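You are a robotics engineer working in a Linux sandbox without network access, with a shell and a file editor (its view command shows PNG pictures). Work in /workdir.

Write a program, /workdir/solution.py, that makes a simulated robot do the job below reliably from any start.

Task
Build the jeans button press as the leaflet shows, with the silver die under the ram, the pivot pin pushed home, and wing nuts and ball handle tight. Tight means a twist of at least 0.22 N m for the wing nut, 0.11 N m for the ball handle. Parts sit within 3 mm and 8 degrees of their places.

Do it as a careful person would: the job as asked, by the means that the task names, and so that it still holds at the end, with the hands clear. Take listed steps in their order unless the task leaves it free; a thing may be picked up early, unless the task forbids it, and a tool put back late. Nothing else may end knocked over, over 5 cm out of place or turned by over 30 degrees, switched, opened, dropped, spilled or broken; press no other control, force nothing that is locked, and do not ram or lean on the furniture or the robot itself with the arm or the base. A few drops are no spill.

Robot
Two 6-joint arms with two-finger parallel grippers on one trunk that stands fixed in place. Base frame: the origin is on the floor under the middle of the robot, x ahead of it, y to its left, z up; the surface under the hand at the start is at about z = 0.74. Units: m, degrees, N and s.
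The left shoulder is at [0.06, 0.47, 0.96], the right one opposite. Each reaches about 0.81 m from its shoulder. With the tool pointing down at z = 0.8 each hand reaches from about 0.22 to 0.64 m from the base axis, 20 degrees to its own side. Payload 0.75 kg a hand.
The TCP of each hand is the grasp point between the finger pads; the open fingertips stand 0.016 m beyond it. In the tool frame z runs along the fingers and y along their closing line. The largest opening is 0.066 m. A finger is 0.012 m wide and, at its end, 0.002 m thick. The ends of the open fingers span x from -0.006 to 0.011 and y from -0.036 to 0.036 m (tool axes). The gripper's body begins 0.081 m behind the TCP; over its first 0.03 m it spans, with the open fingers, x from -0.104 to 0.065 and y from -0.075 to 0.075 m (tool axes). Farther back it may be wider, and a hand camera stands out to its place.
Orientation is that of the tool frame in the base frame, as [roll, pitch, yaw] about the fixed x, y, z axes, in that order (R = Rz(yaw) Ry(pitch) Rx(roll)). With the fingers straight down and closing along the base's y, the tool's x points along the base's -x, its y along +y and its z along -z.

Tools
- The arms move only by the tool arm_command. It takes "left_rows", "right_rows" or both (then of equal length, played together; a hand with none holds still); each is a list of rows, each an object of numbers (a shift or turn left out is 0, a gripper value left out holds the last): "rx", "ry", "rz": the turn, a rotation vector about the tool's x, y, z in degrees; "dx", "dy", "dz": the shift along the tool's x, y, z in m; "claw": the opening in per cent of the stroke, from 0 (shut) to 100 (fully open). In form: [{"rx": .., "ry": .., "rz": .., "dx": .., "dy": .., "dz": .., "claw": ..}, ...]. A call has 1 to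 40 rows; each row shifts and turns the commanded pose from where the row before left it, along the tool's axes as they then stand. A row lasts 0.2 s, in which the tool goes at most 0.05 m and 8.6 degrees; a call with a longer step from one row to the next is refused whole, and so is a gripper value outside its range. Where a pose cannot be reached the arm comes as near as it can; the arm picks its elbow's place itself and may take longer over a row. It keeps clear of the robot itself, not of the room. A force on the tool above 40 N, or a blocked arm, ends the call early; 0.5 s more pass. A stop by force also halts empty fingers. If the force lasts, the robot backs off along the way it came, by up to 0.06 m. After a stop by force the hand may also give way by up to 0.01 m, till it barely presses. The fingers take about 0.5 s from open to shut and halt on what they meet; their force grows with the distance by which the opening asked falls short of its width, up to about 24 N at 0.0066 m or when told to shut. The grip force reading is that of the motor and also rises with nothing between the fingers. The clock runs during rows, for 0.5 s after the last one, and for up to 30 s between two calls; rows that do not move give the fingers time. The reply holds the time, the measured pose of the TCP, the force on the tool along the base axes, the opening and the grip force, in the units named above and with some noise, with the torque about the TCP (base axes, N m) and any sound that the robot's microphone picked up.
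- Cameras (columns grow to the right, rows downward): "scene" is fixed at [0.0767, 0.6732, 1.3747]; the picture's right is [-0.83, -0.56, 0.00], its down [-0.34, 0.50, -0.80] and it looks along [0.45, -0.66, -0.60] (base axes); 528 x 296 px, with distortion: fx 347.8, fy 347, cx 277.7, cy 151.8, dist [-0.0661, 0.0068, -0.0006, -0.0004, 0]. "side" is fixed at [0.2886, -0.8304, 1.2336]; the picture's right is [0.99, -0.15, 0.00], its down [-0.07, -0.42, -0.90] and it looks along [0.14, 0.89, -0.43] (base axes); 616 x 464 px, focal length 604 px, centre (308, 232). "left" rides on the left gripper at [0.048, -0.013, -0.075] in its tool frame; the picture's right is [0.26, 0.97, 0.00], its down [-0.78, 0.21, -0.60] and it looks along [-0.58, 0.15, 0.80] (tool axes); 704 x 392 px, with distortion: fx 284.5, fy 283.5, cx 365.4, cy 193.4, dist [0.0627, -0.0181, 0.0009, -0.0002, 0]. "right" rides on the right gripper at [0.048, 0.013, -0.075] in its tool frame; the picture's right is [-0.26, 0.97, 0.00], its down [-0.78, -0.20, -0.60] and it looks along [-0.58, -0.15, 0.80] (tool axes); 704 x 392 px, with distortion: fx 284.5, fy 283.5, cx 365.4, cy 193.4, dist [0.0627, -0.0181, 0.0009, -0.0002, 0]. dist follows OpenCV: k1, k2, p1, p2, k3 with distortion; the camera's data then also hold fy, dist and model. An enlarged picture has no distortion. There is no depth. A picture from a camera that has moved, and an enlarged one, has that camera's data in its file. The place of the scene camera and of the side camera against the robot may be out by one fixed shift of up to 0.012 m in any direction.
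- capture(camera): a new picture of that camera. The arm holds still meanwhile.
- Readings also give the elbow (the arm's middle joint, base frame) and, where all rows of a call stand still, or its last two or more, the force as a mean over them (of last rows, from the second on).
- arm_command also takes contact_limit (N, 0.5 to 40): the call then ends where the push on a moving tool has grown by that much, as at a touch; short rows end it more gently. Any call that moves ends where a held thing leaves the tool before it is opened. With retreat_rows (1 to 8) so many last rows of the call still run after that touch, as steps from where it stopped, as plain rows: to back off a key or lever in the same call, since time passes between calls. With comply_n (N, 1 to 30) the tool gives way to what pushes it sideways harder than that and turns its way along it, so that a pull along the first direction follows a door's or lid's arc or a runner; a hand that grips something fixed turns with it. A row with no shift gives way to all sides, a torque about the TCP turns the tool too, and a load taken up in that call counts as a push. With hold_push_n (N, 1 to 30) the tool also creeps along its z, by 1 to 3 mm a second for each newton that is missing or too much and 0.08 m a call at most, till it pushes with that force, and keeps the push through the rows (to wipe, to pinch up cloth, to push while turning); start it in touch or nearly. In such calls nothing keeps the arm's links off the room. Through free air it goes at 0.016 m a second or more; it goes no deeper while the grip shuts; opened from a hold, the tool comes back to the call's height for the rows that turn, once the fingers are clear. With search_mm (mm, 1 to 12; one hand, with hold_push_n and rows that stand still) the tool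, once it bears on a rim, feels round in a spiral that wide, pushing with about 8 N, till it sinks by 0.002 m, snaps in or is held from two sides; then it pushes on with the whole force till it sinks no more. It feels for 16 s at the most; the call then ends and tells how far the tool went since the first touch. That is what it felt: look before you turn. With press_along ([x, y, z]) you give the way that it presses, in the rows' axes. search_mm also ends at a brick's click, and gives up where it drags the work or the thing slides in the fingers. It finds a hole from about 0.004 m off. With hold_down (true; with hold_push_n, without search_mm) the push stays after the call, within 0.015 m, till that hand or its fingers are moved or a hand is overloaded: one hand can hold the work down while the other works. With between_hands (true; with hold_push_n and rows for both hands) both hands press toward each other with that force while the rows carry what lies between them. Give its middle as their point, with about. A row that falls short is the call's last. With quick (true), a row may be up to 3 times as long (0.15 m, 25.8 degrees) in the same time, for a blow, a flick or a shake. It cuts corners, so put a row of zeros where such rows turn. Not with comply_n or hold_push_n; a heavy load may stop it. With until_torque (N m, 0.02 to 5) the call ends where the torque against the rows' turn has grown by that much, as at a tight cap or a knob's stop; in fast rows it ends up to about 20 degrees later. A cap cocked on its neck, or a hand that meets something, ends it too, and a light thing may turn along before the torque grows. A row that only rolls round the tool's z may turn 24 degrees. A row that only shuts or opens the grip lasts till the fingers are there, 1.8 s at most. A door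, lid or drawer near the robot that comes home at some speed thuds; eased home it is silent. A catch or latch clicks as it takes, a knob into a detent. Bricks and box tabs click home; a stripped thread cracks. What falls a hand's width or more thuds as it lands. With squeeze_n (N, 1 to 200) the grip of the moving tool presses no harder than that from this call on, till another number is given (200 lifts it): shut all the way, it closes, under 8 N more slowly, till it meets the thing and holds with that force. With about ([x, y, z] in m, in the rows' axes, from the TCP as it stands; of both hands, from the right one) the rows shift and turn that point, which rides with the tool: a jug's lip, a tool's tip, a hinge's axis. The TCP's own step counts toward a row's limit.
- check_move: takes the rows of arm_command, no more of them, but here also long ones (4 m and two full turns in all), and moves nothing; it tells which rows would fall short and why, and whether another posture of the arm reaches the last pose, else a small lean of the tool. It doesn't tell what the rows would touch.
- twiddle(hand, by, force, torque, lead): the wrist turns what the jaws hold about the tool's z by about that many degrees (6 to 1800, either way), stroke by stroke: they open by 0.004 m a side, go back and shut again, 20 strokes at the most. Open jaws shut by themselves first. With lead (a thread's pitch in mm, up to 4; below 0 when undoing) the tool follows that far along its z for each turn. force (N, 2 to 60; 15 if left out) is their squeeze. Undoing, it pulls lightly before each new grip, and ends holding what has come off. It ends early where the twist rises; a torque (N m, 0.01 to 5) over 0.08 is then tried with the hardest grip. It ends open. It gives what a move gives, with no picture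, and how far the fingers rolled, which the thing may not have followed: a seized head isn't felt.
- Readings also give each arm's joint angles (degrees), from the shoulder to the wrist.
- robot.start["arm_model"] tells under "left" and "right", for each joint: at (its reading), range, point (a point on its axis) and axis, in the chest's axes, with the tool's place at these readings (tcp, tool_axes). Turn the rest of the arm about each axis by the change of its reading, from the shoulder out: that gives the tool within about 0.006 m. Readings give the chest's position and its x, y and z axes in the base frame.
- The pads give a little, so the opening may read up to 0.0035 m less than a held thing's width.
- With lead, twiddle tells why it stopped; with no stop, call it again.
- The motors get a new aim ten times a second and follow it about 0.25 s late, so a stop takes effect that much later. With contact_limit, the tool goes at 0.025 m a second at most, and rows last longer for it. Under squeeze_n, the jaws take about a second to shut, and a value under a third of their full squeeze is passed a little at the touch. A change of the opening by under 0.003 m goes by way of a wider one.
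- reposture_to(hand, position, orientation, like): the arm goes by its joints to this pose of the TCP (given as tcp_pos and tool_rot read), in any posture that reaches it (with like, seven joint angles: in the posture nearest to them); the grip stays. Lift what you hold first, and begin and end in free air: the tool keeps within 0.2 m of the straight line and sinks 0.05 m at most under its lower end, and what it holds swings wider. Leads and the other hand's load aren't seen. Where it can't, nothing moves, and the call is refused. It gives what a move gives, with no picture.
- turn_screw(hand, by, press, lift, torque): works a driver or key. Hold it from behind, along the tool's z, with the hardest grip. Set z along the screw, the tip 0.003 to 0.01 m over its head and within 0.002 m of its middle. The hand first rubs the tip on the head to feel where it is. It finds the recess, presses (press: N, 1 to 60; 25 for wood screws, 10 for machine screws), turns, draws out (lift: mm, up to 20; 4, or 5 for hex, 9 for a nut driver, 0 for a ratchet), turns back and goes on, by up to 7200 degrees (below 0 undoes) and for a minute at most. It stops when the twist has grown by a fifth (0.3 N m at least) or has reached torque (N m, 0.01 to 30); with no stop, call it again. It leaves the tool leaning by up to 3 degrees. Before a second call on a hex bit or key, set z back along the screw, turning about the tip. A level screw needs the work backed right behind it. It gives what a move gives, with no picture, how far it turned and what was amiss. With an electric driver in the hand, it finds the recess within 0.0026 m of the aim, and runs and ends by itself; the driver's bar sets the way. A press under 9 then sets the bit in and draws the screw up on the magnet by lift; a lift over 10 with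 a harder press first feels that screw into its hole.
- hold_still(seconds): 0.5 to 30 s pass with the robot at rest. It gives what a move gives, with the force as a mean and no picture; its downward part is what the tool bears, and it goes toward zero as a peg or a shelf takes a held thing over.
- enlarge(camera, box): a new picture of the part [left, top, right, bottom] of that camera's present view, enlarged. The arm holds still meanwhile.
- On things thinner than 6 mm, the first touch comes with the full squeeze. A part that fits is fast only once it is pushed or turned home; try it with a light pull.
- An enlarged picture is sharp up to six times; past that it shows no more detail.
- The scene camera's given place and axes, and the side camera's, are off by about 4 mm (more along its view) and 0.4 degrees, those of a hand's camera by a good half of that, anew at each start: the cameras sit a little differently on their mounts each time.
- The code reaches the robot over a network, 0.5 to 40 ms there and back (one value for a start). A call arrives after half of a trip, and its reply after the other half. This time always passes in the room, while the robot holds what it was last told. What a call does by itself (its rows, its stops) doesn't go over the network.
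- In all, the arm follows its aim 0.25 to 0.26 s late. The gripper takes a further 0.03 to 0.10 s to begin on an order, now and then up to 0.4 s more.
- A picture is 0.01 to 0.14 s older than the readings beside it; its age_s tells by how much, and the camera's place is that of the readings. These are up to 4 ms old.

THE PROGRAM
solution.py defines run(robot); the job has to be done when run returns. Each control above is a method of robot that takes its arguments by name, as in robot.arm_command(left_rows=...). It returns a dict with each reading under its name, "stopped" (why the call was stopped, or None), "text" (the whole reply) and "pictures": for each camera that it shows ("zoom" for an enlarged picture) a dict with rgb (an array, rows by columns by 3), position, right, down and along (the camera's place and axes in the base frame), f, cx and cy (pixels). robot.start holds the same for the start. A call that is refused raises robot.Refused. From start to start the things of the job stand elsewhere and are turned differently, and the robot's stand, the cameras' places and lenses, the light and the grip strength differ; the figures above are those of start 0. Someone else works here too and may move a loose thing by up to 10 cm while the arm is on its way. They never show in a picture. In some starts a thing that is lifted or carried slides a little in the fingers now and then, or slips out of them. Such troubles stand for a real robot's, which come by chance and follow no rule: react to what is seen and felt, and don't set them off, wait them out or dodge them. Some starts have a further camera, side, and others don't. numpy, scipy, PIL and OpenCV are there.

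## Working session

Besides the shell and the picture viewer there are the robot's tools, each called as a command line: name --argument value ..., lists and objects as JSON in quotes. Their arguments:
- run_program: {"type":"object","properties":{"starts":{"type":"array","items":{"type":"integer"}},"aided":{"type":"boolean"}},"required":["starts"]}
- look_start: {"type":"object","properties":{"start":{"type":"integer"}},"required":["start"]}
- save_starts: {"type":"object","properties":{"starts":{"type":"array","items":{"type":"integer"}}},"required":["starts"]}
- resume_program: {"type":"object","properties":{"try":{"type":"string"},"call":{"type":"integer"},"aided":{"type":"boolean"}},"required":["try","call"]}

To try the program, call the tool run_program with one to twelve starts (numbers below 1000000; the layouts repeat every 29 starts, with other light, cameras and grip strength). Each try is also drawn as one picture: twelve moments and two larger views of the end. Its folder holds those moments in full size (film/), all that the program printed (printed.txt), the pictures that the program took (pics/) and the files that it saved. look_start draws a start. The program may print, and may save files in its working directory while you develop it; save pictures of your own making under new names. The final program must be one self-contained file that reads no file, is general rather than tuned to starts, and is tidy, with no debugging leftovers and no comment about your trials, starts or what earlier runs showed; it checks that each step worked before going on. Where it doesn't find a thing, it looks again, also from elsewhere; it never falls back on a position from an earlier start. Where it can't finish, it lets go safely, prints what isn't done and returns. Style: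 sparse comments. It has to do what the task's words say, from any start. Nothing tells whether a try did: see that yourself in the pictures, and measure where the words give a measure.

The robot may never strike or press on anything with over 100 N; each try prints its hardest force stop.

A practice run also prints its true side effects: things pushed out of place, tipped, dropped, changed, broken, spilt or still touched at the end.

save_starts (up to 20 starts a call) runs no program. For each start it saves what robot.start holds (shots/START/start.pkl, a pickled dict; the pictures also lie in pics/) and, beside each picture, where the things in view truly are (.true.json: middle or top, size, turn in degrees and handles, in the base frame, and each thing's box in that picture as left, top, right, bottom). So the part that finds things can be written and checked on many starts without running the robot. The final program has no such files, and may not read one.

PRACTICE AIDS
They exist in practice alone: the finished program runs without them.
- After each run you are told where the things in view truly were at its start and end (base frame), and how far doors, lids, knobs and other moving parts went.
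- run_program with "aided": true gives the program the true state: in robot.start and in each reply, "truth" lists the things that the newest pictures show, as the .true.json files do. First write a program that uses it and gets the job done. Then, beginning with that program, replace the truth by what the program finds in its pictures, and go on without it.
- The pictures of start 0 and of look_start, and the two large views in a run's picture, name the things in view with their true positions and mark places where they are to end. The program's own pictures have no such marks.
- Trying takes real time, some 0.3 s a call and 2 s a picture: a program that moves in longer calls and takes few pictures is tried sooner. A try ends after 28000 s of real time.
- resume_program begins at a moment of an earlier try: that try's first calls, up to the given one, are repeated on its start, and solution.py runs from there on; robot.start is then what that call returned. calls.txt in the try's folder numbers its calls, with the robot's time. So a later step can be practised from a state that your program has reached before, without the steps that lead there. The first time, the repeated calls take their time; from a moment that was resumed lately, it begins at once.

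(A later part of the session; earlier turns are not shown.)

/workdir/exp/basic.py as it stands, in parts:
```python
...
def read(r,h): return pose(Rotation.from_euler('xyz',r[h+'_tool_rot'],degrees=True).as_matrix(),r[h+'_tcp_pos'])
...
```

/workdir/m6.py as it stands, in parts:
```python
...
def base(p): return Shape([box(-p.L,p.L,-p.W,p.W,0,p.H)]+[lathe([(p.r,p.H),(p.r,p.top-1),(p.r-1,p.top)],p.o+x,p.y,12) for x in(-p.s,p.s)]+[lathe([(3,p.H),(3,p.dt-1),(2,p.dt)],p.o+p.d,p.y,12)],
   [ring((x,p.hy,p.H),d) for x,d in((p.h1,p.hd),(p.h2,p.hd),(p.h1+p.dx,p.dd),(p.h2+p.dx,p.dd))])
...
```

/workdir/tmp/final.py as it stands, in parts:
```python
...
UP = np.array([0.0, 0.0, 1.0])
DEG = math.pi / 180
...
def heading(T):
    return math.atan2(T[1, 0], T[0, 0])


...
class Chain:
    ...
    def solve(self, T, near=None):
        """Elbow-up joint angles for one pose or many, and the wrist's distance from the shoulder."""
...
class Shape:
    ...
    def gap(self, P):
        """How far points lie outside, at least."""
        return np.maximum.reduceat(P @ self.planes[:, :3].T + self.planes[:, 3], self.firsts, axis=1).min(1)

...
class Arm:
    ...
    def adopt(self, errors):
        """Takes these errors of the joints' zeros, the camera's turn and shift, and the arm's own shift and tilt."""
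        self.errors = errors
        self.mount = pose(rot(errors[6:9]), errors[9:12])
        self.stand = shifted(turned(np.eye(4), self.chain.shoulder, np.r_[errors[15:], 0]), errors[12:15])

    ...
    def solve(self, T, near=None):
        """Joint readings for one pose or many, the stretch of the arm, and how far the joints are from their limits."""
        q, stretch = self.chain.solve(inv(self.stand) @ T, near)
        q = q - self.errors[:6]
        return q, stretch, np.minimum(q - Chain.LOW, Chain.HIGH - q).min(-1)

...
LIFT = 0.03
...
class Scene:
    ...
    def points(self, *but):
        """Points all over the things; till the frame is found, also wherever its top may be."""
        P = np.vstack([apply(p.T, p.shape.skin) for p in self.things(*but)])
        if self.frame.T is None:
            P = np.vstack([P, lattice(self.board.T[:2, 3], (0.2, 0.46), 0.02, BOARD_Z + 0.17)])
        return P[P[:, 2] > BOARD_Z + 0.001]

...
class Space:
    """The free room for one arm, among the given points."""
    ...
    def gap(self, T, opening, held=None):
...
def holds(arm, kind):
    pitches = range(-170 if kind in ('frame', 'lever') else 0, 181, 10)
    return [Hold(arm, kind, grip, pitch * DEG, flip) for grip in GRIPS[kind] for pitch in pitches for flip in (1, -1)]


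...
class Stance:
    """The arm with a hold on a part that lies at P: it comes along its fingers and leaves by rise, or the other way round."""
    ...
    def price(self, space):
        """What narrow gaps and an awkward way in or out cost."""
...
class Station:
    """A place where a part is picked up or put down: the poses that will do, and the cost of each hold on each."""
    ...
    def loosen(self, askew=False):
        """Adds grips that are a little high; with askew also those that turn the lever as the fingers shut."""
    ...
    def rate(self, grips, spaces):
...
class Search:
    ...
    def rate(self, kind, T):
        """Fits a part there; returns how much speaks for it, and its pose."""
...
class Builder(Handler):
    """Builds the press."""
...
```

```bash
cd /workdir && cat src/arm.py
```

```text
MASS = {'frame': (0.55, (0.009, 0, 0.055)), 'ram': (0.1, (0, 0, 0.05)), 'lever': (0.12, (0.01, 0, 0.01))}
TIP = np.array([0.0032, 0, 0.0165])


class Setback(Exception):
    """A step did not work and has to be taken up again."""


class Halted(Setback):
    """A move was ended early by the robot."""


class Parted(Halted):
    """A move was ended because the fingers came away from something that they only touched."""


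def weights(across, tilt, way=UP, along=None, twist=None):
    """Weights for a shift and a turn that matter from so many mm and degrees on, across and along a way."""
    A, W = np.outer(way, way), np.zeros((6, 6))
    W[:3, :3] = ((np.eye(3) - A) / across + A / (along or across)) * 1000
    W[3:, 3:] = ((np.eye(3) - np.outer(UP, UP)) / tilt + np.outer(UP, UP) / (twist or tilt)) / DEG
    return W


class Arm:
    """One arm: its calibration against the board, and moves that allow for the joints' friction.

    The world's frame is the board's: its top is at BOARD_Z and its grid lines lie at multiples of GRID.
    """

    STICK = np.radians([0.2, 0.28, 0.35, 0.45, 0.35, 0.45])
    SPREAD = np.r_[np.full(6, 1.6 * DEG), np.full(3, 0.5 * DEG), np.full(3, 0.003), 0.1, 0.1, 0.005, 0.5 * DEG, 0.5 * DEG]

    def __init__(self, robot, side):
        self.robot, self.side = robot, side
        self.sign = 1 if side == 'left' else -1
        start = robot.start
        self.chain = Chain(np.round(np.add(start['arm_model'][side]['point'][1], start['chest position']), 3))
        self.take(start)
        self.aim = self.told
        self.lens = inv(self.told) @ View(start['pictures'][side]).told
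        self.bias = np.zeros(6)
        self.adopt(np.zeros(17))
        self.sightings, self.tip, self.grey = [], TIP, np.full(3, 110.0)
        self.learnt = np.zeros((2, 6))
        self.held = self.hold = self.stance = None
        self.in_step = self.parked = False

    def take(self, reply):
        side = self.side
        self.told = pose(Rotation.from_euler('xyz', reply[side + '_tool_rot'], degrees=True).as_matrix(), reply[side + '_tcp_pos'])
        q = np.radians(np.delete(reply[side + '_joint angles'], 2)) * [-self.sign, 1, 1, -self.sign, 1, -self.sign]
        T, axes, points = self.chain.frames(q)
        J = np.vstack([np.cross(axes, T[:3, 3] - points).T * 14, axes.T, np.eye(6)])
        miss = np.r_[(self.told[:3, 3] - T[:3, 3]) * 14, rotvec(self.told[:3, :3] @ T[:3, :3].T), np.zeros(6)]
        self.q = q + np.linalg.lstsq(J, miss, rcond=None)[0]
        self.width = reply[side + '_gripper_width']
        self.torque = np.array(reply[side + '_ft_torque'])

    def adopt(self, errors):
        """Takes these errors of the joints' zeros, the camera's turn and shift, and the arm's own shift and tilt."""
        self.errors = errors
        self.mount = pose(rot(errors[6:9]), errors[9:12])
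        self.stand = shifted(turned(np.eye(4), self.chain.shoulder, np.r_[errors[15:], 0]), errors[12:15])

    def fk(self, q):
        return self.stand @ self.chain.fk(q + self.errors[:6])

    def solve(self, T, near=None):
        """Joint readings for one pose or many, the stretch of the arm, and how far the joints are from their limits."""
        q, stretch = self.chain.solve(inv(self.stand) @ T, near)
        q = q - self.errors[:6]
        return q, stretch, np.minimum(q - Chain.LOW, Chain.HIGH - q).min(-1)

    def ik(self, T, near=None, reach=0.6, margin=0.0):
        q, stretch, spare = self.solve(T, near)
        return q if 0.15 < stretch < reach and spare > margin else None

    @property
    def heavy(self):
        return bool(self.held) and self.held[0].kind == 'frame'

    @property
    def twist(self):
        """The torque with which the tool rolls clockwise about its own axis."""
        return -self.torque @ self.told[:3, 2]

    @property
    def tool(self):
        return self.fk(self.q)

    def camera(self, q, told):
        return self.fk(q) @ self.mount @ inv(self.chain.fk(q)) @ nudge(told, -self.bias)

    def eye(self, tool):
        return tool @ self.mount @ self.lens

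    def facing(self, point, distance, yaw, slant, spin=0.0):
        """The tool's pose at which its camera sees the point above the fingers, looking toward yaw."""
        ray = rot_z(yaw) @ [math.sin(slant), 0, -math.cos(slant)]
        right = rot(ray * spin) @ rot_z(yaw)[:, 1]
        R = np.column_stack([right, np.cross(ray, right), ray]) @ rot([-0.38, 0, 0])
        return pose(R, point - ray * distance) @ inv(self.eye(np.eye(4)))

    def _seen(self, picture):
        view = View(picture)
        view.arm, view.q = self, self.q
        view.fingers = fingers(round(self.width * 1000))
        return self.locate(view)

    def locate(self, view):
        view.T = self.camera(view.q, view.told)
        view.tool = view.T @ inv(self.eye(np.eye(4)))
        view.blockers, view.grey = [(view.fingers, view.tool, 0.0005)], self.grey
        return view

    def look(self):
        return self._seen(self.robot.capture(camera=self.side)['pictures'][self.side])

    def outlook(self, tool):
        """The view that the camera would have from this pose of the tool."""
        view = View(self.robot.start['pictures'][self.side])
        view.T = self.eye(tool)
        return view

    def zoom(self, points, border=0.008):
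        """An enlarged picture of these points, or None if they are out of view."""
        whole = self.outlook(self.tool)
        px = whole.project(points)
        if not whole.inside(px).any():
            return None
        size = np.array([whole.w, whole.h])
        rim = border * whole.f[0] / np.linalg.norm(np.mean(points, 0) - whole.T[:3, 3])
        low, high = np.maximum(px.min(0) - rim, 0), np.minimum(px.max(0) + rim, size)
        half = size / 2 * np.clip(np.max((high - low) / size), 1 / 5, 1)
        centre = np.clip((low + high) / 2, half, size - half)
        return self.enlarged([*(centre - half), *(centre + half)])

    def enlarged(self, box):
        return self._seen(self.robot.enlarge(camera=self.side, box=[float(v) for v in box])['pictures']['zoom'])

    def _misses(self, errors):
        """How far the fingertips and the camera's poses are from where these errors put them."""
        self.adopt(errors)
        misses = [np.r_[TIP - apply(self.mount, self.tip), 0, 0, 0]]
        for q, told, T, _ in self.sightings:
            C = self.camera(q, told)
            misses.append(np.r_[T[:3, 3] - C[:3, 3], rotvec(T[:3, :3] @ C[:3, :3].T)])
        return np.array(misses)

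    def _solve(self, rounds, blur=0.0):
        """Fits the arm's errors to the sightings; blur is the further doubt about their place along the board."""
        errors = self.errors
        slopes = (self._misses(errors)[..., None] - np.stack([self._misses(errors + d * 1e-5) for d in np.eye(len(errors))], -1)) * 1e5
        noises = [np.eye(6) * 0.00025 ** 2] + [noise + np.diag([blur ** 2] * 2 + [0] * 4) for *_, noise in self.sightings]
        for gate in rounds:
            H, pull = np.diag(self.SPREAD ** -2), -errors / self.SPREAD ** 2
            misses = self._misses(errors)
            misses[1:, :2] = (misses[1:, :2] + GRID / 2) % GRID - GRID / 2
            for miss, noise, J in zip(misses, noises, slopes):
                W = np.linalg.inv(noise)
                W = W / (1 + miss @ W @ miss / gate)
                H, pull = H + J.T @ W @ J, pull + J.T @ W @ miss
            errors = errors + np.linalg.solve(H, pull)
        self.adopt(errors)

    def shift(self, x, y):
        self.adopt(self.errors + np.r_[np.zeros(12), x, y, 0, 0, 0])

    def sight(self, view):
        """Notes where the board's grid puts the camera of this picture."""
        found = fit_grid(view, view.T)
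        if found is not None:
            noise = 6 * np.linalg.inv(found[1] + np.eye(6)) + np.diag([0.0003] * 3 + [0.06 * DEG] * 3) ** 2
            self.sightings.append((view.q, view.told, found[0], noise))
        return found is not None

    def calibrate(self, views):
        """Works out the arm's errors, up to whole squares, from pictures of the board made with open fingers."""
        self.gauge_lens(views)
        if sum(self.sight(view) for view in views) < 5:
            raise Setback('the board is not to be seen')
        self._solve((1e5, 1e3, 100, 30), blur=1.0)
        phases = np.exp(2j * np.pi / GRID * self._misses(self.errors)[1:, :2])
        self.shift(*np.angle(phases.sum(0)) * GRID / (2 * np.pi))
        self._solve((30, 30), blur=0.003)
        self._solve((100, 30, 30))
        self._solve((30, 30))
        self.grey = np.median(np.vstack([ground_colours(view) for view in views if not view.dist.any()]), 0)

    def gauge_lens(self, views):
        """Takes the camera's place on the hand, and the bias of its readings, from pictures made at rest."""
        due = [self.chain.fk(view.q) @ self.lens for view in views]
        A = np.vstack([np.hstack([T[:3, :3], np.eye(3)]) for T in due] + [0.3 * np.eye(6)])
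        misses = [np.column_stack([view.told[:3, 3] - T[:3, 3], rotvec(view.told[:3, :3] @ T[:3, :3].T)]) for view, T in zip(views, due)]
        x = np.linalg.lstsq(A, np.vstack(misses + [np.zeros((6, 2))]), rcond=None)[0]
        self.lens, self.bias = self.lens @ pose(rot(x[:3, 1]), x[:3, 0]), x[3:].T.ravel()
        mounted = [copy.copy(view) for view in views if not view.dist.any()]
        for view in mounted:
            view.T, view.blockers = self.lens, []
        self.tip = apply(fit_shape(mounted, fingers(66.5), np.eye(4), leeway(4, 0.4), 0.005, pivot=TIP)[0], TIP)

    def turned_to(self, limb, R, near):
        """The joint angles with this waist, shoulder and elbow at which the tool's axes are R, or None."""
        T = self.fk(np.r_[limb, 0, 0, 0])
        return self.ik(pose(R, T[:3, 3] + (R[:, 2] - T[:3, 2]) * Chain.HAND), near, 0.605)

    def toil(self, q, held):
        """The shoulder's load as a share of what it is sure to lift."""
        return -self.band(q, held)[0, 1] / (4.55 * DEG) + self.learnt[0, 1] / (4.55 * DEG)

    def band(self, q, held=None):
        """How far the aim must lead each joint to turn it backward and forward."""
        T, axes, points = self.chain.frames(q)
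        out = np.cross(axes[1], UP)
        elbow, wrist, tip = (np.array([points[2], points[3], T[:3, 3]]) - points[0]) @ out
        weight = 4.7 * elbow + 5.5 * (wrist - elbow) + 1.3 * (tip - wrist)
        sag = np.zeros(6)
        if held or self.held:
            kind, G = held or (self.held[0].kind, self.held[1])
            mass, centre = MASS.get(kind, (0.02, (0, 0, 0)))
            sag = np.sum(np.cross(apply(T @ G, centre) - points, UP * 9.8 * mass) * axes, 1)
        edges = np.radians([[-0.13, -weight, -0.55, 0, -0.25, -0.1], [0.13, 0.45 - 0.35 * weight, -0.05, 0, 0.05, 0.1]])
        return edges + sag / [[1e9, 74, 170, 32, 75, 15], [1e9, 210, 280, 32, 75, 15]] + self.learnt

    def order(self, aim):
        """Gives the motors these angles; for short ways only."""
        self.aim = self.chain.fk(aim)
        like = np.insert(np.degrees(aim) * [-self.sign, 1, 1, -self.sign, 1, -self.sign], 2, 0)
        try:
            self._call(self.robot.reposture_to, hand=self.side, position=self.aim[:3, 3].tolist(), like=like.tolist(),
                       orientation=Rotation.from_matrix(self.aim[:3, :3]).as_euler('xyz', degrees=True).tolist())
        except Parted:
            self.order(aim)
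        self.in_step = True

    def resync(self):
        self.order(self.q + self.band(self.q).mean(0))

    def _call(self, control, **arguments):
        try:
            reply = control(**arguments)
            self.take(reply)
            reason = reply['stopped']
        except self.robot.Refused as refusal:
            reason = 'refused: %s' % refusal
        if reason:
            self.aim, self.in_step = self.chain.fk(self.q + self.band(self.q).mean(0)), False
            raise (Parted if 'left the tool' in reason and not self.held else Halted)(reason)

    def _send(self, rows, **options):
        for first in range(0, len(rows), 40):
            self._call(self.robot.arm_command, **{self.side + '_rows': rows[first:first + 40]}, **options)

    def _rows_to(self, q, longest):
        start, goal, rows = self.aim, self.chain.fk(q), []
        count = 1 + int(max(np.linalg.norm(goal[:3, 3] - start[:3, 3]) / 0.048, angle_between(start, goal) / longest))
        for k in range(count):
            T = between(start, goal, (k + 1) / count)
            step = inv(self.aim) @ T
            rows.append(dict(zip(('dx', 'dy', 'dz', 'rx', 'ry', 'rz'), np.r_[step[:3, 3], np.degrees(rotvec(step[:3, :3]))].tolist())))
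            self.aim = T
        return rows

    def drive(self, path, pace=0.03, free=True, rest=False, opening=None, corners=False, **options):
        """Follows joint waypoints at pace m a row. In free air the friction is learnt; rest takes the strain off at the end."""
        if not self.in_step:
            self.resync()
        first = last = self.q
        way, rows, longest = np.full(6, 0.5), [], (25 if options.get('quick') else 8.4) * DEG
        if 'until_torque' in options:
            # The first row tells about which axis the torque is felt.
            rows, self.aim = [{'rz': 2.5}], self.aim @ pose(rot_z(2.5 * DEG))
        for goal in path:
            A, B = self.chain.fk(last), self.chain.fk(goal)
            turn = max(angle_between(A, B), np.abs(goal - last).max() * 0.7)
            count = 1 + int(max(np.linalg.norm(B[:3, 3] - A[:3, 3]) / pace, turn / min(0.9 * longest, pace * 5)))
            before, way = way, np.where(np.abs(goal - last) > 0.02 * DEG, goal > last, way)
            for k in range(0 if corners or before[1] == 0.5 else 1, count + 1):
                q = last + (goal - last) * k / count
                low, high = self.band(q)
                rows += self._rows_to(q + low + (high - low) * way, longest)
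            first, last = last, goal
        rows += [{}]
        if rest:
            rows += self._rows_to(last + (low + high) / 2, longest)
        if opening is not None:
            rows[0]['claw'] = min(100.0, 100 * opening / STROKE)
        try:
            self._send(rows, **options)
        except Parted:
            if 'until_torque' in options:
                raise
            nearest = int(np.argmin(np.abs(np.array(path) - self.q).max(1)))
            return self.drive(path[nearest:], pace, False, rest, opening, corners, **options)
        if free:
            self._learn(first, last, way, 0.3 if rest else 0.6)

    def _learn(self, first, goal, way, gain):
        T, axes, points = self.chain.frames(self.q)
        short = goal - self.q
        short[:3] = np.linalg.solve(np.cross(axes, T[:3, 3] - points)[:3].T, self.chain.fk(goal)[:3, 3] - T[:3, 3])
        short = np.clip(short, -0.8 * DEG, 0.8 * DEG)
        self.learnt[:, 3:] += 0.12 * short[3:] * (abs(goal[4]) > 0.4)
        for j in range(3):
            if way[j] != 0.5:
                self.learnt[int(way[j]), j] += short[j] * gain * (1 if abs(goal[j] - first[j]) > 0.2 * DEG else 0.5)

    def line(self, T, start=None, q=None):
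        """Joint waypoints of a straight way to T, or None."""
        start, q = (self.tool, self.q) if start is None else (start, q)
        count = 1 + int(max(np.linalg.norm(T[:3, 3] - start[:3, 3]) / 0.012, angle_between(start, T) / (6 * DEG)))
        path = []
        for k in range(count):
            before, q = q, self.ik(between(start, T, (k + 1) / count), q, 0.604, -1.5 * DEG)
            if q is None or np.abs(q - before).max() > 0.6:
                return None
            path.append(q)
        return path

    def slide(self, T, **options):
        path = self.line(T)
        if path is None:
            raise Halted('out of reach')
        self.drive(path, **options)

    def reaching(self, point, goal, roll, elbow):
        """Joint angles with this roll that bring a point of the tool to a nearby goal, mostly by the wrist and without the shoulder."""
        q, shares = np.r_[self.q[:5], roll], np.array([0.25, 0, elbow, 1, 1, 0])
        for _ in range(3):
            T, axes, points = self.chain.frames(q)
            J = np.cross(axes, apply(T, point) - points).T * shares
            q = q + shares * (J.T @ np.linalg.solve(J @ J.T + 1e-4 * np.eye(3), goal - apply(self.fk(q), point)))
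        return q

    def levers(self, point, q=None):
        """How a point of the tool shifts and turns with each joint."""
        T, axes, points = self.chain.frames(self.q if q is None else q)
        return np.vstack([np.cross(axes, apply(T, point) - points).T, axes.T])

    def fitted(self, T, point, joints):
        """The joint angles that bring a point of the tool to its place in T by these joints alone; the tool may lean."""
        q, care = self.q.copy(), weights(0.2, 2, twist=0.2)
        for _ in range(5):
            A = (care @ self.levers(point, q))[:, joints]
            q[joints] += np.linalg.solve(A.T @ A + np.eye(len(joints)) / (15 * DEG) ** 2, A.T @ care @ np.r_[self.miss(T, point, q)])
        return q

    def ease(self, change, resting):
        """Shifts the joints' aims and gives them time to creep there, while one joint rests."""
        aim = self.chain.solve(self.aim, self.q)[0] + change
        aim[resting] = self.q[resting] + self.band(self.q)[:, resting].mean()
        self.order(aim)
        self._call(self.robot.hold_still, seconds=1)

    def step(self, change, free=True, keep=0.5):
        """Turns the joints a little; keep is the share of their last shortfall that is still pushed for."""
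        before, (low, high) = self.q, self.band(self.q)
        aim, sign = self.chain.solve(self.aim, before)[0], np.sign(change) * (np.abs(change) > 0.02 * DEG)
        edge = np.where(sign > 0, high, low)
        lead = change + keep * sign * np.maximum(sign * (aim - before - edge), 0)
        aim = np.where(sign == 0, aim, before + edge + lead)
        self.order(aim)
        left = (lead - self.q + before) * sign
        moved = (self.q - before) * sign > 0.4 * self.STICK
        gain = free * np.where(moved, 0.35, 0.3 * (left > self.STICK)) * np.abs(sign)
        self.learnt[(sign > 0).astype(int), np.arange(6)] += gain * sign * np.clip(left, -0.6 * DEG, 0.6 * DEG)

    def nudge(self, shift, turn, point, weights, free=True, keep=0.5):
        """Shifts and turns the tool a little about a point, with the joints whose sticking matters least."""
        A, wanted = weights @ self.levers(point), weights @ np.r_[shift, turn]
        lag = self.chain.solve(self.aim, self.q)[0] - self.q
        low, high = self.band(self.q)
        options = []
        for moving in itertools.product((0, 1), (0, 1), (0, 1), (0, 1), (0, 1), (1,)):
            B = A * moving
            change = np.linalg.solve(B.T @ B + np.eye(6) / (3 * DEG) ** 2, B.T @ wanted)
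            slack = np.maximum(np.where(change > 0, high - lag, lag - low), 0)
            doubt = (0.3 * self.STICK) ** 2 + (0.12 * slack) ** 2 + (self.heavy and change[1] < 0) * np.eye(6)[1]
            options.append((np.sum((B @ change - wanted) ** 2) + np.sum(B * B, 0) @ doubt, change))
        self.step(min(options[1:], key=lambda option: option[0])[1], free, keep)

    def miss(self, T, point, q=None):
        """The shift of a point of the tool, and the turn, that would bring it to T."""
        now = self.fk(self.q if q is None else q)
        return apply(T, point) - apply(now, point), rotvec(T[:3, :3] @ now[:3, :3].T)

    def settle(self, T, within=0.001, point=(0.003, 0, 0.012), tries=8):
        """Corrects till the given point of the tool is that near its place in T."""
        for _ in range(tries):
            shift, turn = self.miss(T, point)
            if np.linalg.norm(shift) < within:
                return True
            self.nudge(shift * min(1, 0.008 / np.linalg.norm(shift)), turn, point, weights(0.5, 0.8))
        return False

    def jaws(self, opening, squeeze=200):
        self._send([{'claw': min(100.0, 100 * opening / STROKE)}], squeeze_n=squeeze)
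```

```bash
cd /workdir && cat q3.py; echo ------; cat mock.py | head -120; echo -----; cat src/devlog.py | sed -n 1,101p; cat exp/full.py; cat src/run.py; nproc; free -g
```

```text
exec(open('q1.py').read().replace("(f'runs/038_start{s}","(f'runs/039_start{290+s}/state_survey.pkl',f'runs/038_start{s}"))
import time
for s in eval(os.environ.get('S','[3,12]')):
    b=load(s); part=b.scene.frame; t=time.time()
    for _ in range(3):
        pick,put,last=g['plan_transfer'](b.scene,b.arms,part,part.seat.station(part.seat.P))
        h=pick.hold
        if last:
            st=put; sp=b.space(h.arm,part)
            screens=[(fingers(round(h.width*1000)),st.lifted,0),(SHAPES['frame'],st.lifted@h.G,0)]
            n=len(edge_points(h.arm.outlook(st.lifted),b.scene.base.shape,b.scene.base.T,screens,500)[0])
            print(s,'final',h.arm.side,h.grip[1],round(h.pitch/DEG),h.flip,'visible',n,'toil %.2f'%h.arm.toil(st.q,('frame',h.G)),'stretch %.3f'%h.arm.solve(st.T)[1],'%.0fs'%(time.time()-t)); break
        print(s,'leg',h.arm.side,h.grip[1],round(h.pitch/DEG),h.flip,put.P[:3,3]*1e3)
        part.T=put.P
------
"""flow + planning check without physics or pictures: python mock.py starts"""
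from tools import *
import time, traceback
np.set_printoptions(precision=1,suppress=True,legacy='1.25')
g={}
for n in 'kin cam shapes fit arm scene plan find job devlog'.split(): exec(compile(open(f'src/{n}.py').read(),f'src/{n}.py','exec'),g)
globals().update({k:v for k,v in g.items() if not k.startswith('__')})
FAIL=eval(os.environ.get('FAIL','{}'))   # name -> set of call counts that fail
COUNT={}
def failing(name):
    COUNT[name]=COUNT.get(name,0)+1
    return COUNT[name] in FAIL.get(name,()) or RATE and RNG.random()<RATE.get(name,0)
RATE=eval(os.environ.get('RATE','{}')); RNG=np.random.default_rng(int(os.environ.get('SEED',0)))
class Refused(Exception): pass
class Mock:
    Refused=Refused
    def __init__(s,start): s.start=start; s.clock=0; s.expect=0; s.torque=0; s.pics=0; s.short=0.02
    def bind(s,b):
        s.b=b; s.st={a.side:dict(a=a,q=a.q.copy(),cmd=a.aim.copy(),w=a.width) for a in b.arms}
    def goto(s,st,T):
        a=st['a']; aim=a.chain.solve(T,st['q'])[0]; low,high=a.band(st['q'])-a.learnt
        st['q']=np.clip(st['q'],aim-high,aim-low); st['cmd']=T
    def reply(s,stopped=None):
        r=dict(stopped=stopped,text='',pictures={},clock=s.clock)
        for side,st in s.st.items():
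            a=st['a']; T=a.chain.fk(st['q'])
            r[side+'_tcp_pos']=T[:3,3]; r[side+'_tool_rot']=Rotation.from_matrix(T[:3,:3]).as_euler('xyz',degrees=True)
            r[side+'_joint angles']=np.insert(np.degrees(st['q'])*[-a.sign,1,1,-a.sign,1,-a.sign],2,0)
            r[side+'_gripper_width']=st['w']; r[side+'_ft_torque']=-T[:3,2]*s.torque
        return r
    def arm_command(s,left_rows=None,right_rows=None,**kw):
        st=s.st['left' if left_rows else 'right']; rows=left_rows or right_rows
        assert 1<=len(rows)<=40
        for k,r in enumerate(rows):
            if s.torque and kw.get('until_torque') and k>len(rows)/3: return s.reply('torque')
            d=[r.get(k,0) for k in ('dx','dy','dz')]; v=np.radians([r.get(k,0) for k in ('rx','ry','rz')]); m=3 if kw.get('quick') else 1
            assert np.linalg.norm(d)<=0.05*m and np.linalg.norm(v)<=8.6*DEG*m,(r,kw)
            s.goto(st,st['cmd']@pose(rot(v),d))
            if 'claw' in r:
                assert 0<=r['claw']<=100
                st['w']=r['claw']/100*STROKE
                if r['claw']==0: st['w']=s.expect
                if abs(st['w']-0.039)<1e-6: st['w']=0.0464; s.short=0
        s.clock+=0.2*len(rows)+0.5
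        if len(rows)>1 and failing('halt'): return s.reply('force')
        if len(rows)>1 and st['a'].held and failing('slip'): st['w']=s.expect=0; return s.reply('the held thing left the tool')
        return s.reply()
    def reposture_to(s,hand,position,orientation,like):
        s.goto(s.st[hand],pose(Rotation.from_euler('xyz',orientation,degrees=True).as_matrix(),position)); s.clock+=0.7
        return s.reply()
    def hold_still(s,seconds):
        s.clock+=seconds; return s.reply()
    def capture(s,camera,box=None):
        st=s.st[camera]; a=st['a']; T=nudge(a.chain.fk(st['q'])@a.lens,a.bias); p=dict(s.start['pictures'][camera]); s.pics+=1
        p.update(position=T[:3,3],right=T[:3,0],down=T[:3,1],along=T[:3,2])
        return dict(text='',pictures={camera:p,'zoom':p})
    enlarge=capture
def fake_fit(views,shape,T,*a,**k):
    return T,0.8,200
g['fit_shape']=fake_fit
def fake_pin(view,P,blockers):
    T=at(P,0,0,M.short*1000); M.short=min(M.short,0.004); return T,0.8
g['fit_pin']=fake_pin
def hook(cls,name,before):
    f=getattr(cls,name)
    def h(self,*a,**k): before(self,*a,**k); return f(self,*a,**k)
    setattr(cls,name,h)
hook(Handler,'pick',lambda b,part,stance: setattr(M,'expect',0 if failing('miss') else stance.hold.width))
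hook(Builder,'grip',lambda b,orbit: (setattr(M,'expect',0.032),setattr(M,'torque',0.35*(b.scene.parts[12].turns>6.5))))
hook(Builder,'push_home',lambda b,p: setattr(M,'expect',0))
hook(Fork,'wings',lambda f,w: (setattr(M,'torque',0.45*(NUT.turns>5.5)),setattr(M,'expect',0.014)))
hook(Builder,'screw_nut',lambda b,nut: globals().__setitem__('NUT',nut))
hook(Builder,'mount',lambda b,p: (setattr(M,'torque',0),g['note']('=====',p.kind,'clock',M.clock,'pics',M.pics,'cpu',time.process_time())))
_thr=Handler.threaded
Handler.threaded=lambda b,arm,part: (_thr(b,arm,part),not failing('thread'))[1]
g['checkpoint']=lambda *a: None; Logged.save=lambda s: None
def seek(b,wanted,views=()):
    for p in b.scene.parts:
        if p.doubtful:
            for arm in b.viewers(p.centre,2): pass
            p.doubtful=False; p.T=HOME[p] if p.T[2,3]>0.76 else p.T
Lookout.seek=seek; Lookout.survey=lambda b: None
for s in map(int,sys.argv[1:]):
    path=next(p for p in (f'runs/038_start{s}/state_survey.pkl',f'tmp/survey_{s}.pkl',f'runs/034_start{s}/state_survey.pkl') if os.path.exists(p))
    S=pickle.load(open(path,'rb')); M=Mock(S['start']); R=g['ROBOT']=Logged(M); g['_LOG'].clear(); t=time.time()
    b=Builder(R)
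    for a,d in zip(b.arms,S['arms']):
        a.__dict__.update(d); a.adopt(np.r_[a.errors,0,0][:17]); a.q=b.parking(a); a.aim=a.chain.fk(a.q); a.parked=True; a.learnt*=0
    for p,d in zip([b.scene.board,b.scene.holders,b.scene.base]+b.scene.parts,S['parts']): p.T=d['T']
    HOME={p:p.T for p in b.scene.parts}
    M.bind(b)
    with contextlib.redirect_stdout(None): left=b.build()
    open(f'tmp/mock_{s}.txt','w').write('\n'.join(g['_LOG']))
    print('START',s,'left',left,'calls',R.n,'pics',M.pics,'clock',round(M.clock),'cpu',round(time.time()-t))
    seen={}
    for l in g['_LOG']:
        if 'SETBACK' in l: k=l.split('SETBACK')[1].strip(); seen[k]=seen.get(k,0)+1
    for k,n in seen.items(): print('   ',n,'x',k[:60],k[-330:] if 'Traceback' in k else '')
-----


import pickle as _pk, time as _tm, traceback as _tb
_LOG = []


def note(*a):
    _LOG.append(f'[{ROBOT.n}] ' + ' '.join(np.array2string(x, precision=1, suppress_small=True, max_line_width=200) if isinstance(x, np.ndarray) else f'{x:.3g}' if isinstance(x, float) else str(x) for x in a))


_STASH = []


def stash(**k):
    _STASH.append(dict(k, n=ROBOT.n))


_seen0 = Arm._seen
def _seen1(self, picture):
    v = _seen0(self, picture); v.n = ROBOT.n
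    return v
Arm._seen = _seen1

NAMES = {'press base': 'base', 'press frame': 'frame', 'button die': 'silver die', 'rivet die': 'brass die', 'eyelet die': 'black die', 'return spring': 'spring', 'press ram': 'ram', 'press lever': 'lever', 'pivot pin': 'pin', 'ball handle': 'ball', 'washer': 'washer', 'wing nut': 'wing nut'}


def tell(*kinds):
    """true places relative to the base, in the frame's axes (mm)"""
    b = ROBOT.known.get('press base')
    if not b: return
    for t in ROBOT.truth or []:
        if NAMES.get(t['name']) in kinds and np.abs(np.subtract(t['centre'], b['centre'])[:2] / (.06, .13)).max() < 1:
            d = (np.array(t['centre']) - b['centre']) * 1e3
            d = rot_z(-np.radians(b['yaw'])) @ d - (5, 13, 1)
            note('   TRUE', NAMES[t['name']], d, 'yaw', t['yaw'] - b['yaw'], 'tilt', t.get('tilt'), '| base', np.array(b['centre']) * 1e3, b['yaw'])


def blame(trouble):
    ROBOT.save(); note('SETBACK', trouble, '' if isinstance(trouble, Setback) else _tb.format_exc()[-900:])


def checkpoint(b, name):
    S = dict(n=ROBOT.n, arms=[{k: v for k, v in a.__dict__.items() if k not in ('robot', 'chain', 'held', 'hold', 'stance')} for a in b.arms],
             held=[a.held and (b.scene.parts.index(a.held[0]), a.held[1], (a.hold.kind, a.hold.grip, a.hold.pitch, a.hold.flip)) for a in b.arms],
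             parts=[{k: v for k, v in p.__dict__.items() if k not in ('shape', 'seat', 'failed', 'forks')} for p in [b.scene.board, b.scene.holders, b.scene.base] + b.scene.parts],
             start=ROBOT.start0, known=ROBOT.known)
    _pk.dump(S, open(f'state_{name}.pkl', 'wb')); note('checkpoint', name)


def restore(robot, path):
    S = _pk.load(open(path, 'rb')); now = robot.start
    robot.start = robot.start0 = S['start']; robot.known = S['known']; robot.n = S['n']
    b = Builder(robot)
    for a, d, h in zip(b.arms, S['arms'], S['held']):
        a.__dict__.update(d); a.adopt(np.r_[a.errors, 0, 0][:17]); a.take(now); a.held = h and (b.scene.parts[h[0]], h[1]); a.hold = h and Hold(a, *h[2])
    for p, d in zip([b.scene.board, b.scene.holders, b.scene.base] + b.scene.parts, S['parts']): p.__dict__.update(d)
    return b


class Overtime(BaseException):
    pass


class Logged:
    limit = 1e9
    def __init__(self, robot):
        self._r = robot; self.start = self.start0 = robot.start; self.Refused = robot.Refused; self.log = []; self.n = 0
        self.log.append((0, 'start', {}, self._slim(robot.start))); self.truth = robot.start.get('truth'); self.clock = 0
        self.known = {t['name']: t for t in self.truth or []}; self.all = list(self.truth or []); self.last = None
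    def _slim(self, r):
        o = {k: v for k, v in r.items() if k != 'pictures'}
        o['pictures'] = {k: {a: b for a, b in p.items() if a != 'rgb'} for k, p in r.get('pictures', {}).items()}
        return o
    def __getattr__(self, name):
        f = getattr(self._r, name)
        def call(**kw):
            if self.clock > self.limit:
                self.limit = 1e9
                raise Overtime
            r = f(**kw)
            self.n += 1
            self.log.append((self.n, name, kw, self._slim(r)))
            if 'truth' in r and r.get('pictures'):
                self.truth = r['truth']; self.known.update({t['name']: t for t in self.truth}); self.all += self.truth
            self.clock = r.get('clock', self.clock)
            if 'left_force' in r: self.last = r
            extra = [l for l in r['text'].split('\n') if l and not l.startswith(('clock', 'left_', 'right_', 'chest', 'left j', 'right j', 'truth'))] if 'clock' in r else []
            if extra or r.get('stopped'): note('   >>', name, r.get('stopped'), ' | '.join(extra)[:400])
            return r
        return call
    def save(self):
        _pk.dump(self.log, open('log.pkl', 'wb')); _pk.dump(_STASH, open('stash.pkl', 'wb')); open('notes.txt', 'w').write('\n'.join(_LOG) + '\n')


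def run(robot):
    global ROBOT
    ROBOT = Logged(robot)
    try: main(ROBOT)
    except Exception: note(_tb.format_exc()); print(_tb.format_exc()[-600:])
    finally:
        note('cpu', _tm.process_time(), 'clock', ROBOT.clock); ROBOT.save()


def capped(b, seconds, step, *arguments):
    ROBOT.limit = ROBOT.clock + seconds
    try:
        ok = b.persist(step, *arguments)
    except Overtime:
        ok = False
        note('OVERTIME')
    ROBOT.limit = 1e9
    if not ok:
        note('FAILED', step.__name__)
        try:
            b.let_go()
        except Exception as trouble:
            blame(trouble)
    return ok


def main(robot, b=None, first=0):
    undone = []
    if b is None:
        b = Builder(robot)
        if not capped(b, 600, b.survey):
            return
        checkpoint(b, 'survey')
        capped(b, 400, b.stage)
    for k, part in list(enumerate(b.scene.parts))[first:]:
        note('=====', part.kind, 'clock', int(ROBOT.clock))
        if ROBOT.clock > 2300:
            undone.append('time')
            break
        if not capped(b, 650 if part.kind in TIGHT else 420, b.mount, part):
            undone.append(part.kind)
            if part.kind in ('frame', 'lever') or part.kind == 'pin' and not part.built:
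                break
        checkpoint(b, str(k))
    else:
        note('===== look over', int(ROBOT.clock))
        if not capped(b, 250, b.look_over):
            undone.append('check')
    b.finish()
    note('UNDONE', undone)
    print('undone', undone)


def run(robot):
    undone = Builder(robot).build()
    print('not done: ' + ', '.join(undone) if undone else 'The press is built.')
2
               total        used        free      shared  buff/cache   available
Mem:               3           0           3           0           0           3
Swap:              0           0           0
```

```bash
cd /workdir && export OMP_NUM_THREADS=1 && cat q1.py && cat > z1.py <<'EOF'
from tools import *
import time
np.set_printoptions(precision=1,suppress=True,legacy='1.25')
g={}
for n in 'kin cam shapes fit arm scene plan find job devlog'.split(): exec(compile(open(f'src/{n}.py').read(),f'src/{n}.py','exec'),g)
globals().update({k:v for k,v in g.items() if not k.startswith('__')})
class R0:
    n=0
    class Refused(Exception): pass
def load(path):
    S=pickle.load(open(path,'rb')); R=R0(); R.start=S['start']; g['ROBOT']=R
    b=Builder(R)
    for a,d in zip(b.arms,S['arms']): a.__dict__.update(d); a.adopt(np.r_[a.errors,0,0][:17]); a.held=None
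    for p,d in zip([b.scene.board,b.scene.holders,b.scene.base]+b.scene.parts,S['parts']): p.__dict__.update(d)
    return b
def show(b):
    print('board',b.scene.board.T[:3,3]*1e3,'base',b.scene.base.T[:3,3]*1e3,round(heading(b.scene.base.T)/DEG))
    for p in b.scene.parts: print(' ',p.kind,None if p.T is None else (p.centre*1e3,round(float(p.T[2,2]),2),round(heading(p.T)/DEG)),p.built)
    print([ (a.side,a.chain.shoulder) for a in b.arms])
EOF
cat > z2.py <<'EOF'
exec(open('z1.py').read())
b=load('runs/043_start21/state_survey.pkl'); show(b)
part=b.scene.parts[6]
pts=b.scene.points(part)
now={a:Space(b.scene,a,pts) for a in b.arms}
grips=[h for a in b.arms for h in holds(a,part.kind)]
st=Station(part.T,UP*LIFT,24,0.005).loosen().rate(grips,now)
print('finite',np.isfinite(st.costs).sum())
rows=[]
for h,k in zip(*np.nonzero(np.isfinite(st.costs))):
    if k>=24: continue
    s=Stance(grips[h],st.poses[k],st.rise,st.slack); sp=now[grips[h].arm]
    rows.append((st.costs[h,k],grips[h].arm.side,round(grips[h].pitch/DEG),grips[h].flip,k,grips[h].fits,s.q_entry is not None,s.q_lifted is not None,'%.3f'%grips[h].arm.solve(s.T)[1],[round(sp.gap(T,o)*1e3,1) for T,o in ((s.T,s.opening),(s.T,grips[h].width),(s.entry,s.opening),(s.lifted,grips[h].width))],s.price(sp)))
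for r in sorted(rows)[:40]: print(r)
EOF
python z2.py; ls runs/043_start21/ | head -40
```

```text
import sys; sys.argv=sys.argv[:1]
exec(open('mock.py').read())
def load(s):
    global M,R
    path=next(p for p in (f'runs/038_start{s}/state_survey.pkl',f'tmp/survey_{s}.pkl',f'runs/034_start{s}/state_survey.pkl') if os.path.exists(p))
    S=pickle.load(open(path,'rb')); M=Mock(S['start']); R=g['ROBOT']=Logged(M); g['_LOG'].clear()
    b=Builder(R)
    for a,d in zip(b.arms,S['arms']):
        a.__dict__.update(d); a.adopt(np.r_[a.errors,0,0][:17]); a.q=b.parking(a); a.aim=a.chain.fk(a.q); a.parked=True; a.learnt*=0
    for p,d in zip([b.scene.board,b.scene.holders,b.scene.base]+b.scene.parts,S['parts']): p.T=d['T']
    M.bind(b)
    return b
board [530. -20. 746.] base [527.5 -20.  745.9] -90
  frame (array([ 527.8, -334. ,  830.8]), 1.0, 31) False
  washer (array([370.1,  75. , 755.7]), 1.0, 0) False
  washer (array([370.1,  25.1, 755.5]), 1.0, 0) False
  wing nut (array([ 574.1, -189.8,  754.3]), 1.0, 20) False
  wing nut (array([ 371.1, -199.6,  754.7]), 1.0, 9) False
  silver die (array([333.2, 261. , 758.4]), 1.0, 0) False
  brass die (array([646.7, 141.1, 758. ]), 1.0, 0) False
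  black die (array([710.7, 195. , 758.1]), 1.0, -4) False
  spring (array([679.8, 349.5, 752.4]), 1.0, -6) False
  ram (array([565.2, 165.3, 788.8]), 1.0, 1) False
  lever (array([432.1, -21.8, 756.2]), 1.0, -90) False
  pin (array([ 426.1, -209.4,  753.4]), 0.04, -89) False
  ball (array([ 348.2, -120.7,  763.5]), 1.0, 4) False
[('left', array([0.1, 0.5, 1. ])), ('right', array([ 0.1, -0.5,  1. ]))]
finite 116
(0.2096872569781792, 'left', 40, 1, 11, True, True, True, '0.548', [-14.5, -14.5, 3.3, 6.8], inf)
(0.21193705078105832, 'left', 40, 1, 9, True, True, True, '0.549', [-14.7, -14.7, -4.8, 1.7], inf)
(0.24615237697309522, 'left', 40, -1, 11, True, True, True, '0.552', [-12.7, -12.7, 3.3, -8.1], inf)
(0.2650900596640897, 'left', 40, -1, 9, True, True, True, '0.553', [-12.5, -12.5, -6.0, -0.1], inf)
(0.3020568437015912, 'left', 40, -1, 10, True, True, True, '0.547', [-13.0, -13.0, -6.2, -8.0], inf)
(0.3923432459880283, 'left', 50, 1, 12, True, True, True, '0.546', [-20.4, -20.4, -10.9, -7.0], inf)
(0.4114960622118209, 'left', 50, -1, 12, True, True, True, '0.549', [-20.4, -20.4, -10.9, -8.3], inf)
(0.46455954514577347, 'left', 50, 1, 8, True, True, True, '0.549', [-10.9, -10.9, 6.2, 8.5], inf)
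(0.49173040547114366, 'left', 50, -1, 8, True, True, True, '0.552', [-10.9, -10.9, 6.2, 8.5], inf)
(0.5658566350244268, 'left', 60, -1, 12, True, True, True, '0.536', [-20.4, -20.4, -10.9, -10.6], inf)
(0.6206624406824881, 'left', 60, -1, 8, True, True, True, '0.539', [-8.7, -8.7, 2.9, 6.3], inf)
(0.6293608011356406, 'left', 60, -1, 9, True, True, True, '0.515', [-18.5, -18.5, -6.6, -4.9], inf)
(0.637218428070031, 'left', 50, -1, 9, True, True, True, '0.531', [-20.5, -20.5, -7.7, -4.5], inf)
(0.6664921012346791, 'left', 50, 1, 9, True, True, True, '0.528', [-20.5, -20.5, -7.7, -4.5], inf)
(0.6710873894228675, 'left', 40, 1, 12, True, True, True, '0.564', [-14.6, -14.6, -5.0, 5.7], inf)
(0.7576348589041302, 'left', 50, -1, 11, True, True, True, '0.529', [-20.5, -20.5, 3.3, -8.1], inf)
(0.7690061513947813, 'left', 60, -1, 11, True, True, True, '0.513', [-20.5, -20.5, 3.3, -12.8], inf)
(0.7911758215470205, 'left', 50, 1, 11, True, True, True, '0.526', [-20.5, -20.5, 3.3, -3.9], inf)
(0.8016206115280252, 'left', 40, 1, 8, True, True, True, '0.567', [-10.2, -10.2, 8.0, 10.1], inf)
(0.8204388348390429, 'left', 40, -1, 12, True, True, True, '0.568', [-12.7, -12.7, -6.3, 2.8], inf)
(0.9644317456218386, 'left', 40, -1, 8, True, True, True, '0.570', [-10.2, -10.2, 8.0, 10.1], inf)
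(1.0231332294544728, 'left', 30, 1, 11, True, True, True, '0.575', [-3.6, -1.3, 11.2, 13.1], inf)
(1.0946297839014283, 'left', 30, 1, 9, True, True, True, '0.576', [-5.4, -5.4, 3.8, 13.3], inf)
(1.0963277001367244, 'left', 30, -1, 10, True, True, True, '0.577', [-15.0, -15.0, 7.5, 3.3], inf)
(1.2746436842192963, 'left', 60, -1, 10, True, True, True, '0.506', [-20.3, -20.3, -10.9, -11.7], inf)
(1.3875445993657785, 'left', 30, -1, 11, True, True, True, '0.581', [-13.3, -13.3, 8.2, 3.2], inf)
(1.4709378611030444, 'left', 30, -1, 9, True, True, True, '0.581', [-3.8, -3.8, 4.0, 4.1], inf)
(2.0968864412873547, 'left', 50, -1, 10, True, True, True, '0.523', [-20.4, -20.4, -11.0, -7.5], inf)
(2.1280926597528564, 'left', 50, 1, 13, True, True, True, '0.577', [-18.7, -18.7, -3.8, -0.3], inf)
(2.1622366508214577, 'left', 30, 1, 12, True, True, True, '0.587', [-4.5, -4.5, 8.3, 13.0], inf)
(2.195732771355271, 'left', 60, -1, 13, True, True, True, '0.570', [-16.4, -16.4, -3.0, -2.6], inf)
(2.20610014299638, 'left', 50, -1, 13, True, True, True, '0.579', [-18.7, -18.7, -3.8, -0.3], inf)
(2.403639370994646, 'left', 30, 1, 8, True, True, True, '0.589', [-5.2, -5.2, 8.2, 12.2], inf)
(2.5754028316243454, 'left', 50, 1, 7, True, True, True, '0.581', [-2.1, -4.4, 6.8, 18.8], inf)
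(2.6605072643215872, 'left', 50, -1, 7, True, True, True, '0.583', [-2.1, -4.4, 6.8, 18.8], inf)
(2.707883328156266, 'left', 30, -1, 12, True, True, True, '0.592', [-1.8, -0.1, 7.3, 8.5], inf)
(2.9704149043112067, 'left', 40, 1, 13, True, True, True, '0.589', [-14.7, -14.7, -3.8, 2.5], inf)
(2.9910871682188236, 'left', 30, -1, 8, True, True, True, '0.594', [-3.6, -3.6, 8.2, 12.2], inf)
calls.txt
film
film.png
log.pkl
notes.txt
pics
printed.txt
solution.py
stash.pkl
state_0.pkl
state_0in.pkl
state_1.pkl
state_10.pkl
state_10in.pkl
state_11.pkl
state_11in.pkl
state_12.pkl
state_12in.pkl
state_1in.pkl
state_2.pkl
state_2in.pkl
state_3.pkl
state_3in.pkl
state_4.pkl
state_4in.pkl
state_5.pkl
state_5in.pkl
state_6.pkl
state_7.pkl
state_7in.pkl
state_8.pkl
state_8in.pkl
state_9.pkl
state_9in.pkl
state_survey.pkl
```

```bash
cd /workdir && export OMP_NUM_THREADS=1 && grep -n -i "lever" runs/043_start360/notes.txt | head -30 | cut -c1-220; ls runs/043_start360/*.pkl | tr '\n' ' '; cat > z3.py <<'EOF'
exec(open('z1.py').read())
b=load('runs/043_start360/state_9.pkl'); show(b)
EOF
python z3.py
```

```text
19:[64] lever (0, 0) [array([20., 64.]), array([ 7., 35.])]
20:[64] lever (90, 0) [array([ 8., 30.]), array([ 6., 31.])]
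21:[64] lever (-90, 0) [array([ 7., 30.]), array([ 9., 36.])]
429:[1036] ===== lever clock 1485
430:[1036] plan lever left ((10, 0, 12), (0, 1, 0)) -10 1 2.24 True
432:[1039]   fit lever [ 0.9  1.  -0.7] [0.5 0.6 0.2] 0.897 160 1
434:[1054]   gauge lever [ 0.2 -0.2  0.1] [ 0.2  0.9 -0.1] 0.877 1
441:[1066] lever (0, 0) [array([ 4., 41.]), array([ 4., 31.])]
442:[1066] lever (90, 0) [array([14., 69.]), array([ 4., 24.])]
444:[1066] SETBACK no way to grip the lever 
448:[1074] lever (0, 0) [array([ 2., 28.]), array([ 1., 32.])]
449:[1074] lever (90, 0) [array([ 2., 32.]), array([ 2., 26.])]
450:[1074] lever (-90, 0) [array([ 3., 28.]), array([ 4., 43.])]
452:[1074] SETBACK no way to grip the lever 
456:[1082] lever (0, 0) [array([ 3., 29.]), array([ 2., 28.])]
457:[1082] lever (90, 0) [array([ 4., 66.]), array([ 3., 44.])]
458:[1082] lever (-90, 0) [array([ 2., 28.]), array([ 2., 26.])]
460:[1082] SETBACK no way to grip the lever 
464:[1090] lever (0, 0) [array([ 3., 31.]), array([ 2., 29.])]
465:[1090] lever (90, 0) [array([ 2., 32.]), array([ 2., 26.])]
466:[1090] lever (-90, 0) [array([ 2., 28.]), array([ 3., 39.])]
467:[1090] seek 0 4 missing ['lever'] doubtful [] 0
483:[1149] seek 1 46 missing ['lever'] doubtful [] 0
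500:[1209] seek 2 88 missing ['lever'] doubtful [] 0
517:[1269] seek 3 130 missing ['lever'] doubtful [] 0
534:[1329] seek 4 172 missing ['lever'] doubtful [] 0
546:[1357] UNDONE ['lever']
runs/043_start360/log.pkl runs/043_start360/stash.pkl runs/043_start360/state_0.pkl runs/043_start360/state_0in.pkl runs/043_start360/state_1.pkl runs/043_start360/state_1in.pkl runs/043_start360/state_2.pkl runs/043_start360/state_2in.pkl runs/043_start360/state_3.pkl runs/043_start360/state_3in.pkl runs/043_start360/state_4.pkl runs/043_start360/state_4in.pkl runs/043_start360/state_5.pkl runs/043_start360/state_5in.pkl runs/043_start360/state_6.pkl runs/043_start360/state_6in.pkl runs/043_start360/state_7.pkl runs/043_start360/state_7in.pkl runs/043_start360/state_8.pkl runs/043_start360/state_8in.pkl runs/043_start360/state_9.pkl runs/043_start360/state_9in.pkl runs/043_start360/state_survey.pkl board [470. 140. 746.] base [455.2 134.1 746.6] -96
  frame (array([467.6, 127.7, 851.6]), 1.0, -96) True
  washer (array([476. , 212.4, 778.8]), 1.0, 114) True
  washer (array([457.8,  43.5, 778.9]), 1.0, 174) True
  wing nut (array([477.4, 212.2, 787.2]), 1.0, 32) True
  wing nut (array([458.2,  44.1, 787.3]), 1.0, -102) True
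  silver die (array([471.2, 157.4, 778.7]), 1.0, 171) True
  brass die (array([425.9, 182.3, 767.6]), 1.0, 84) True
  black die (array([419.2, 123.3, 768.8]), 1.0, -155) True
  spring (array([471.3, 157.9, 886.7]), 1.0, 83) True
  ram (array([471.4, 157.7, 871.6]), 1.0, -158) True
  lever (array([579.4, 191.9, 756.6]), 1.0, -119) False
  pin (array([366.1, -49.5, 753.3]), 0.03, -89) False
  ball (array([ 276.1, -117. ,  763. ]), 1.0, 0) False
[('left', array([0.1, 0.5, 1. ])), ('right', array([ 0.1, -0.5,  1. ]))]
```

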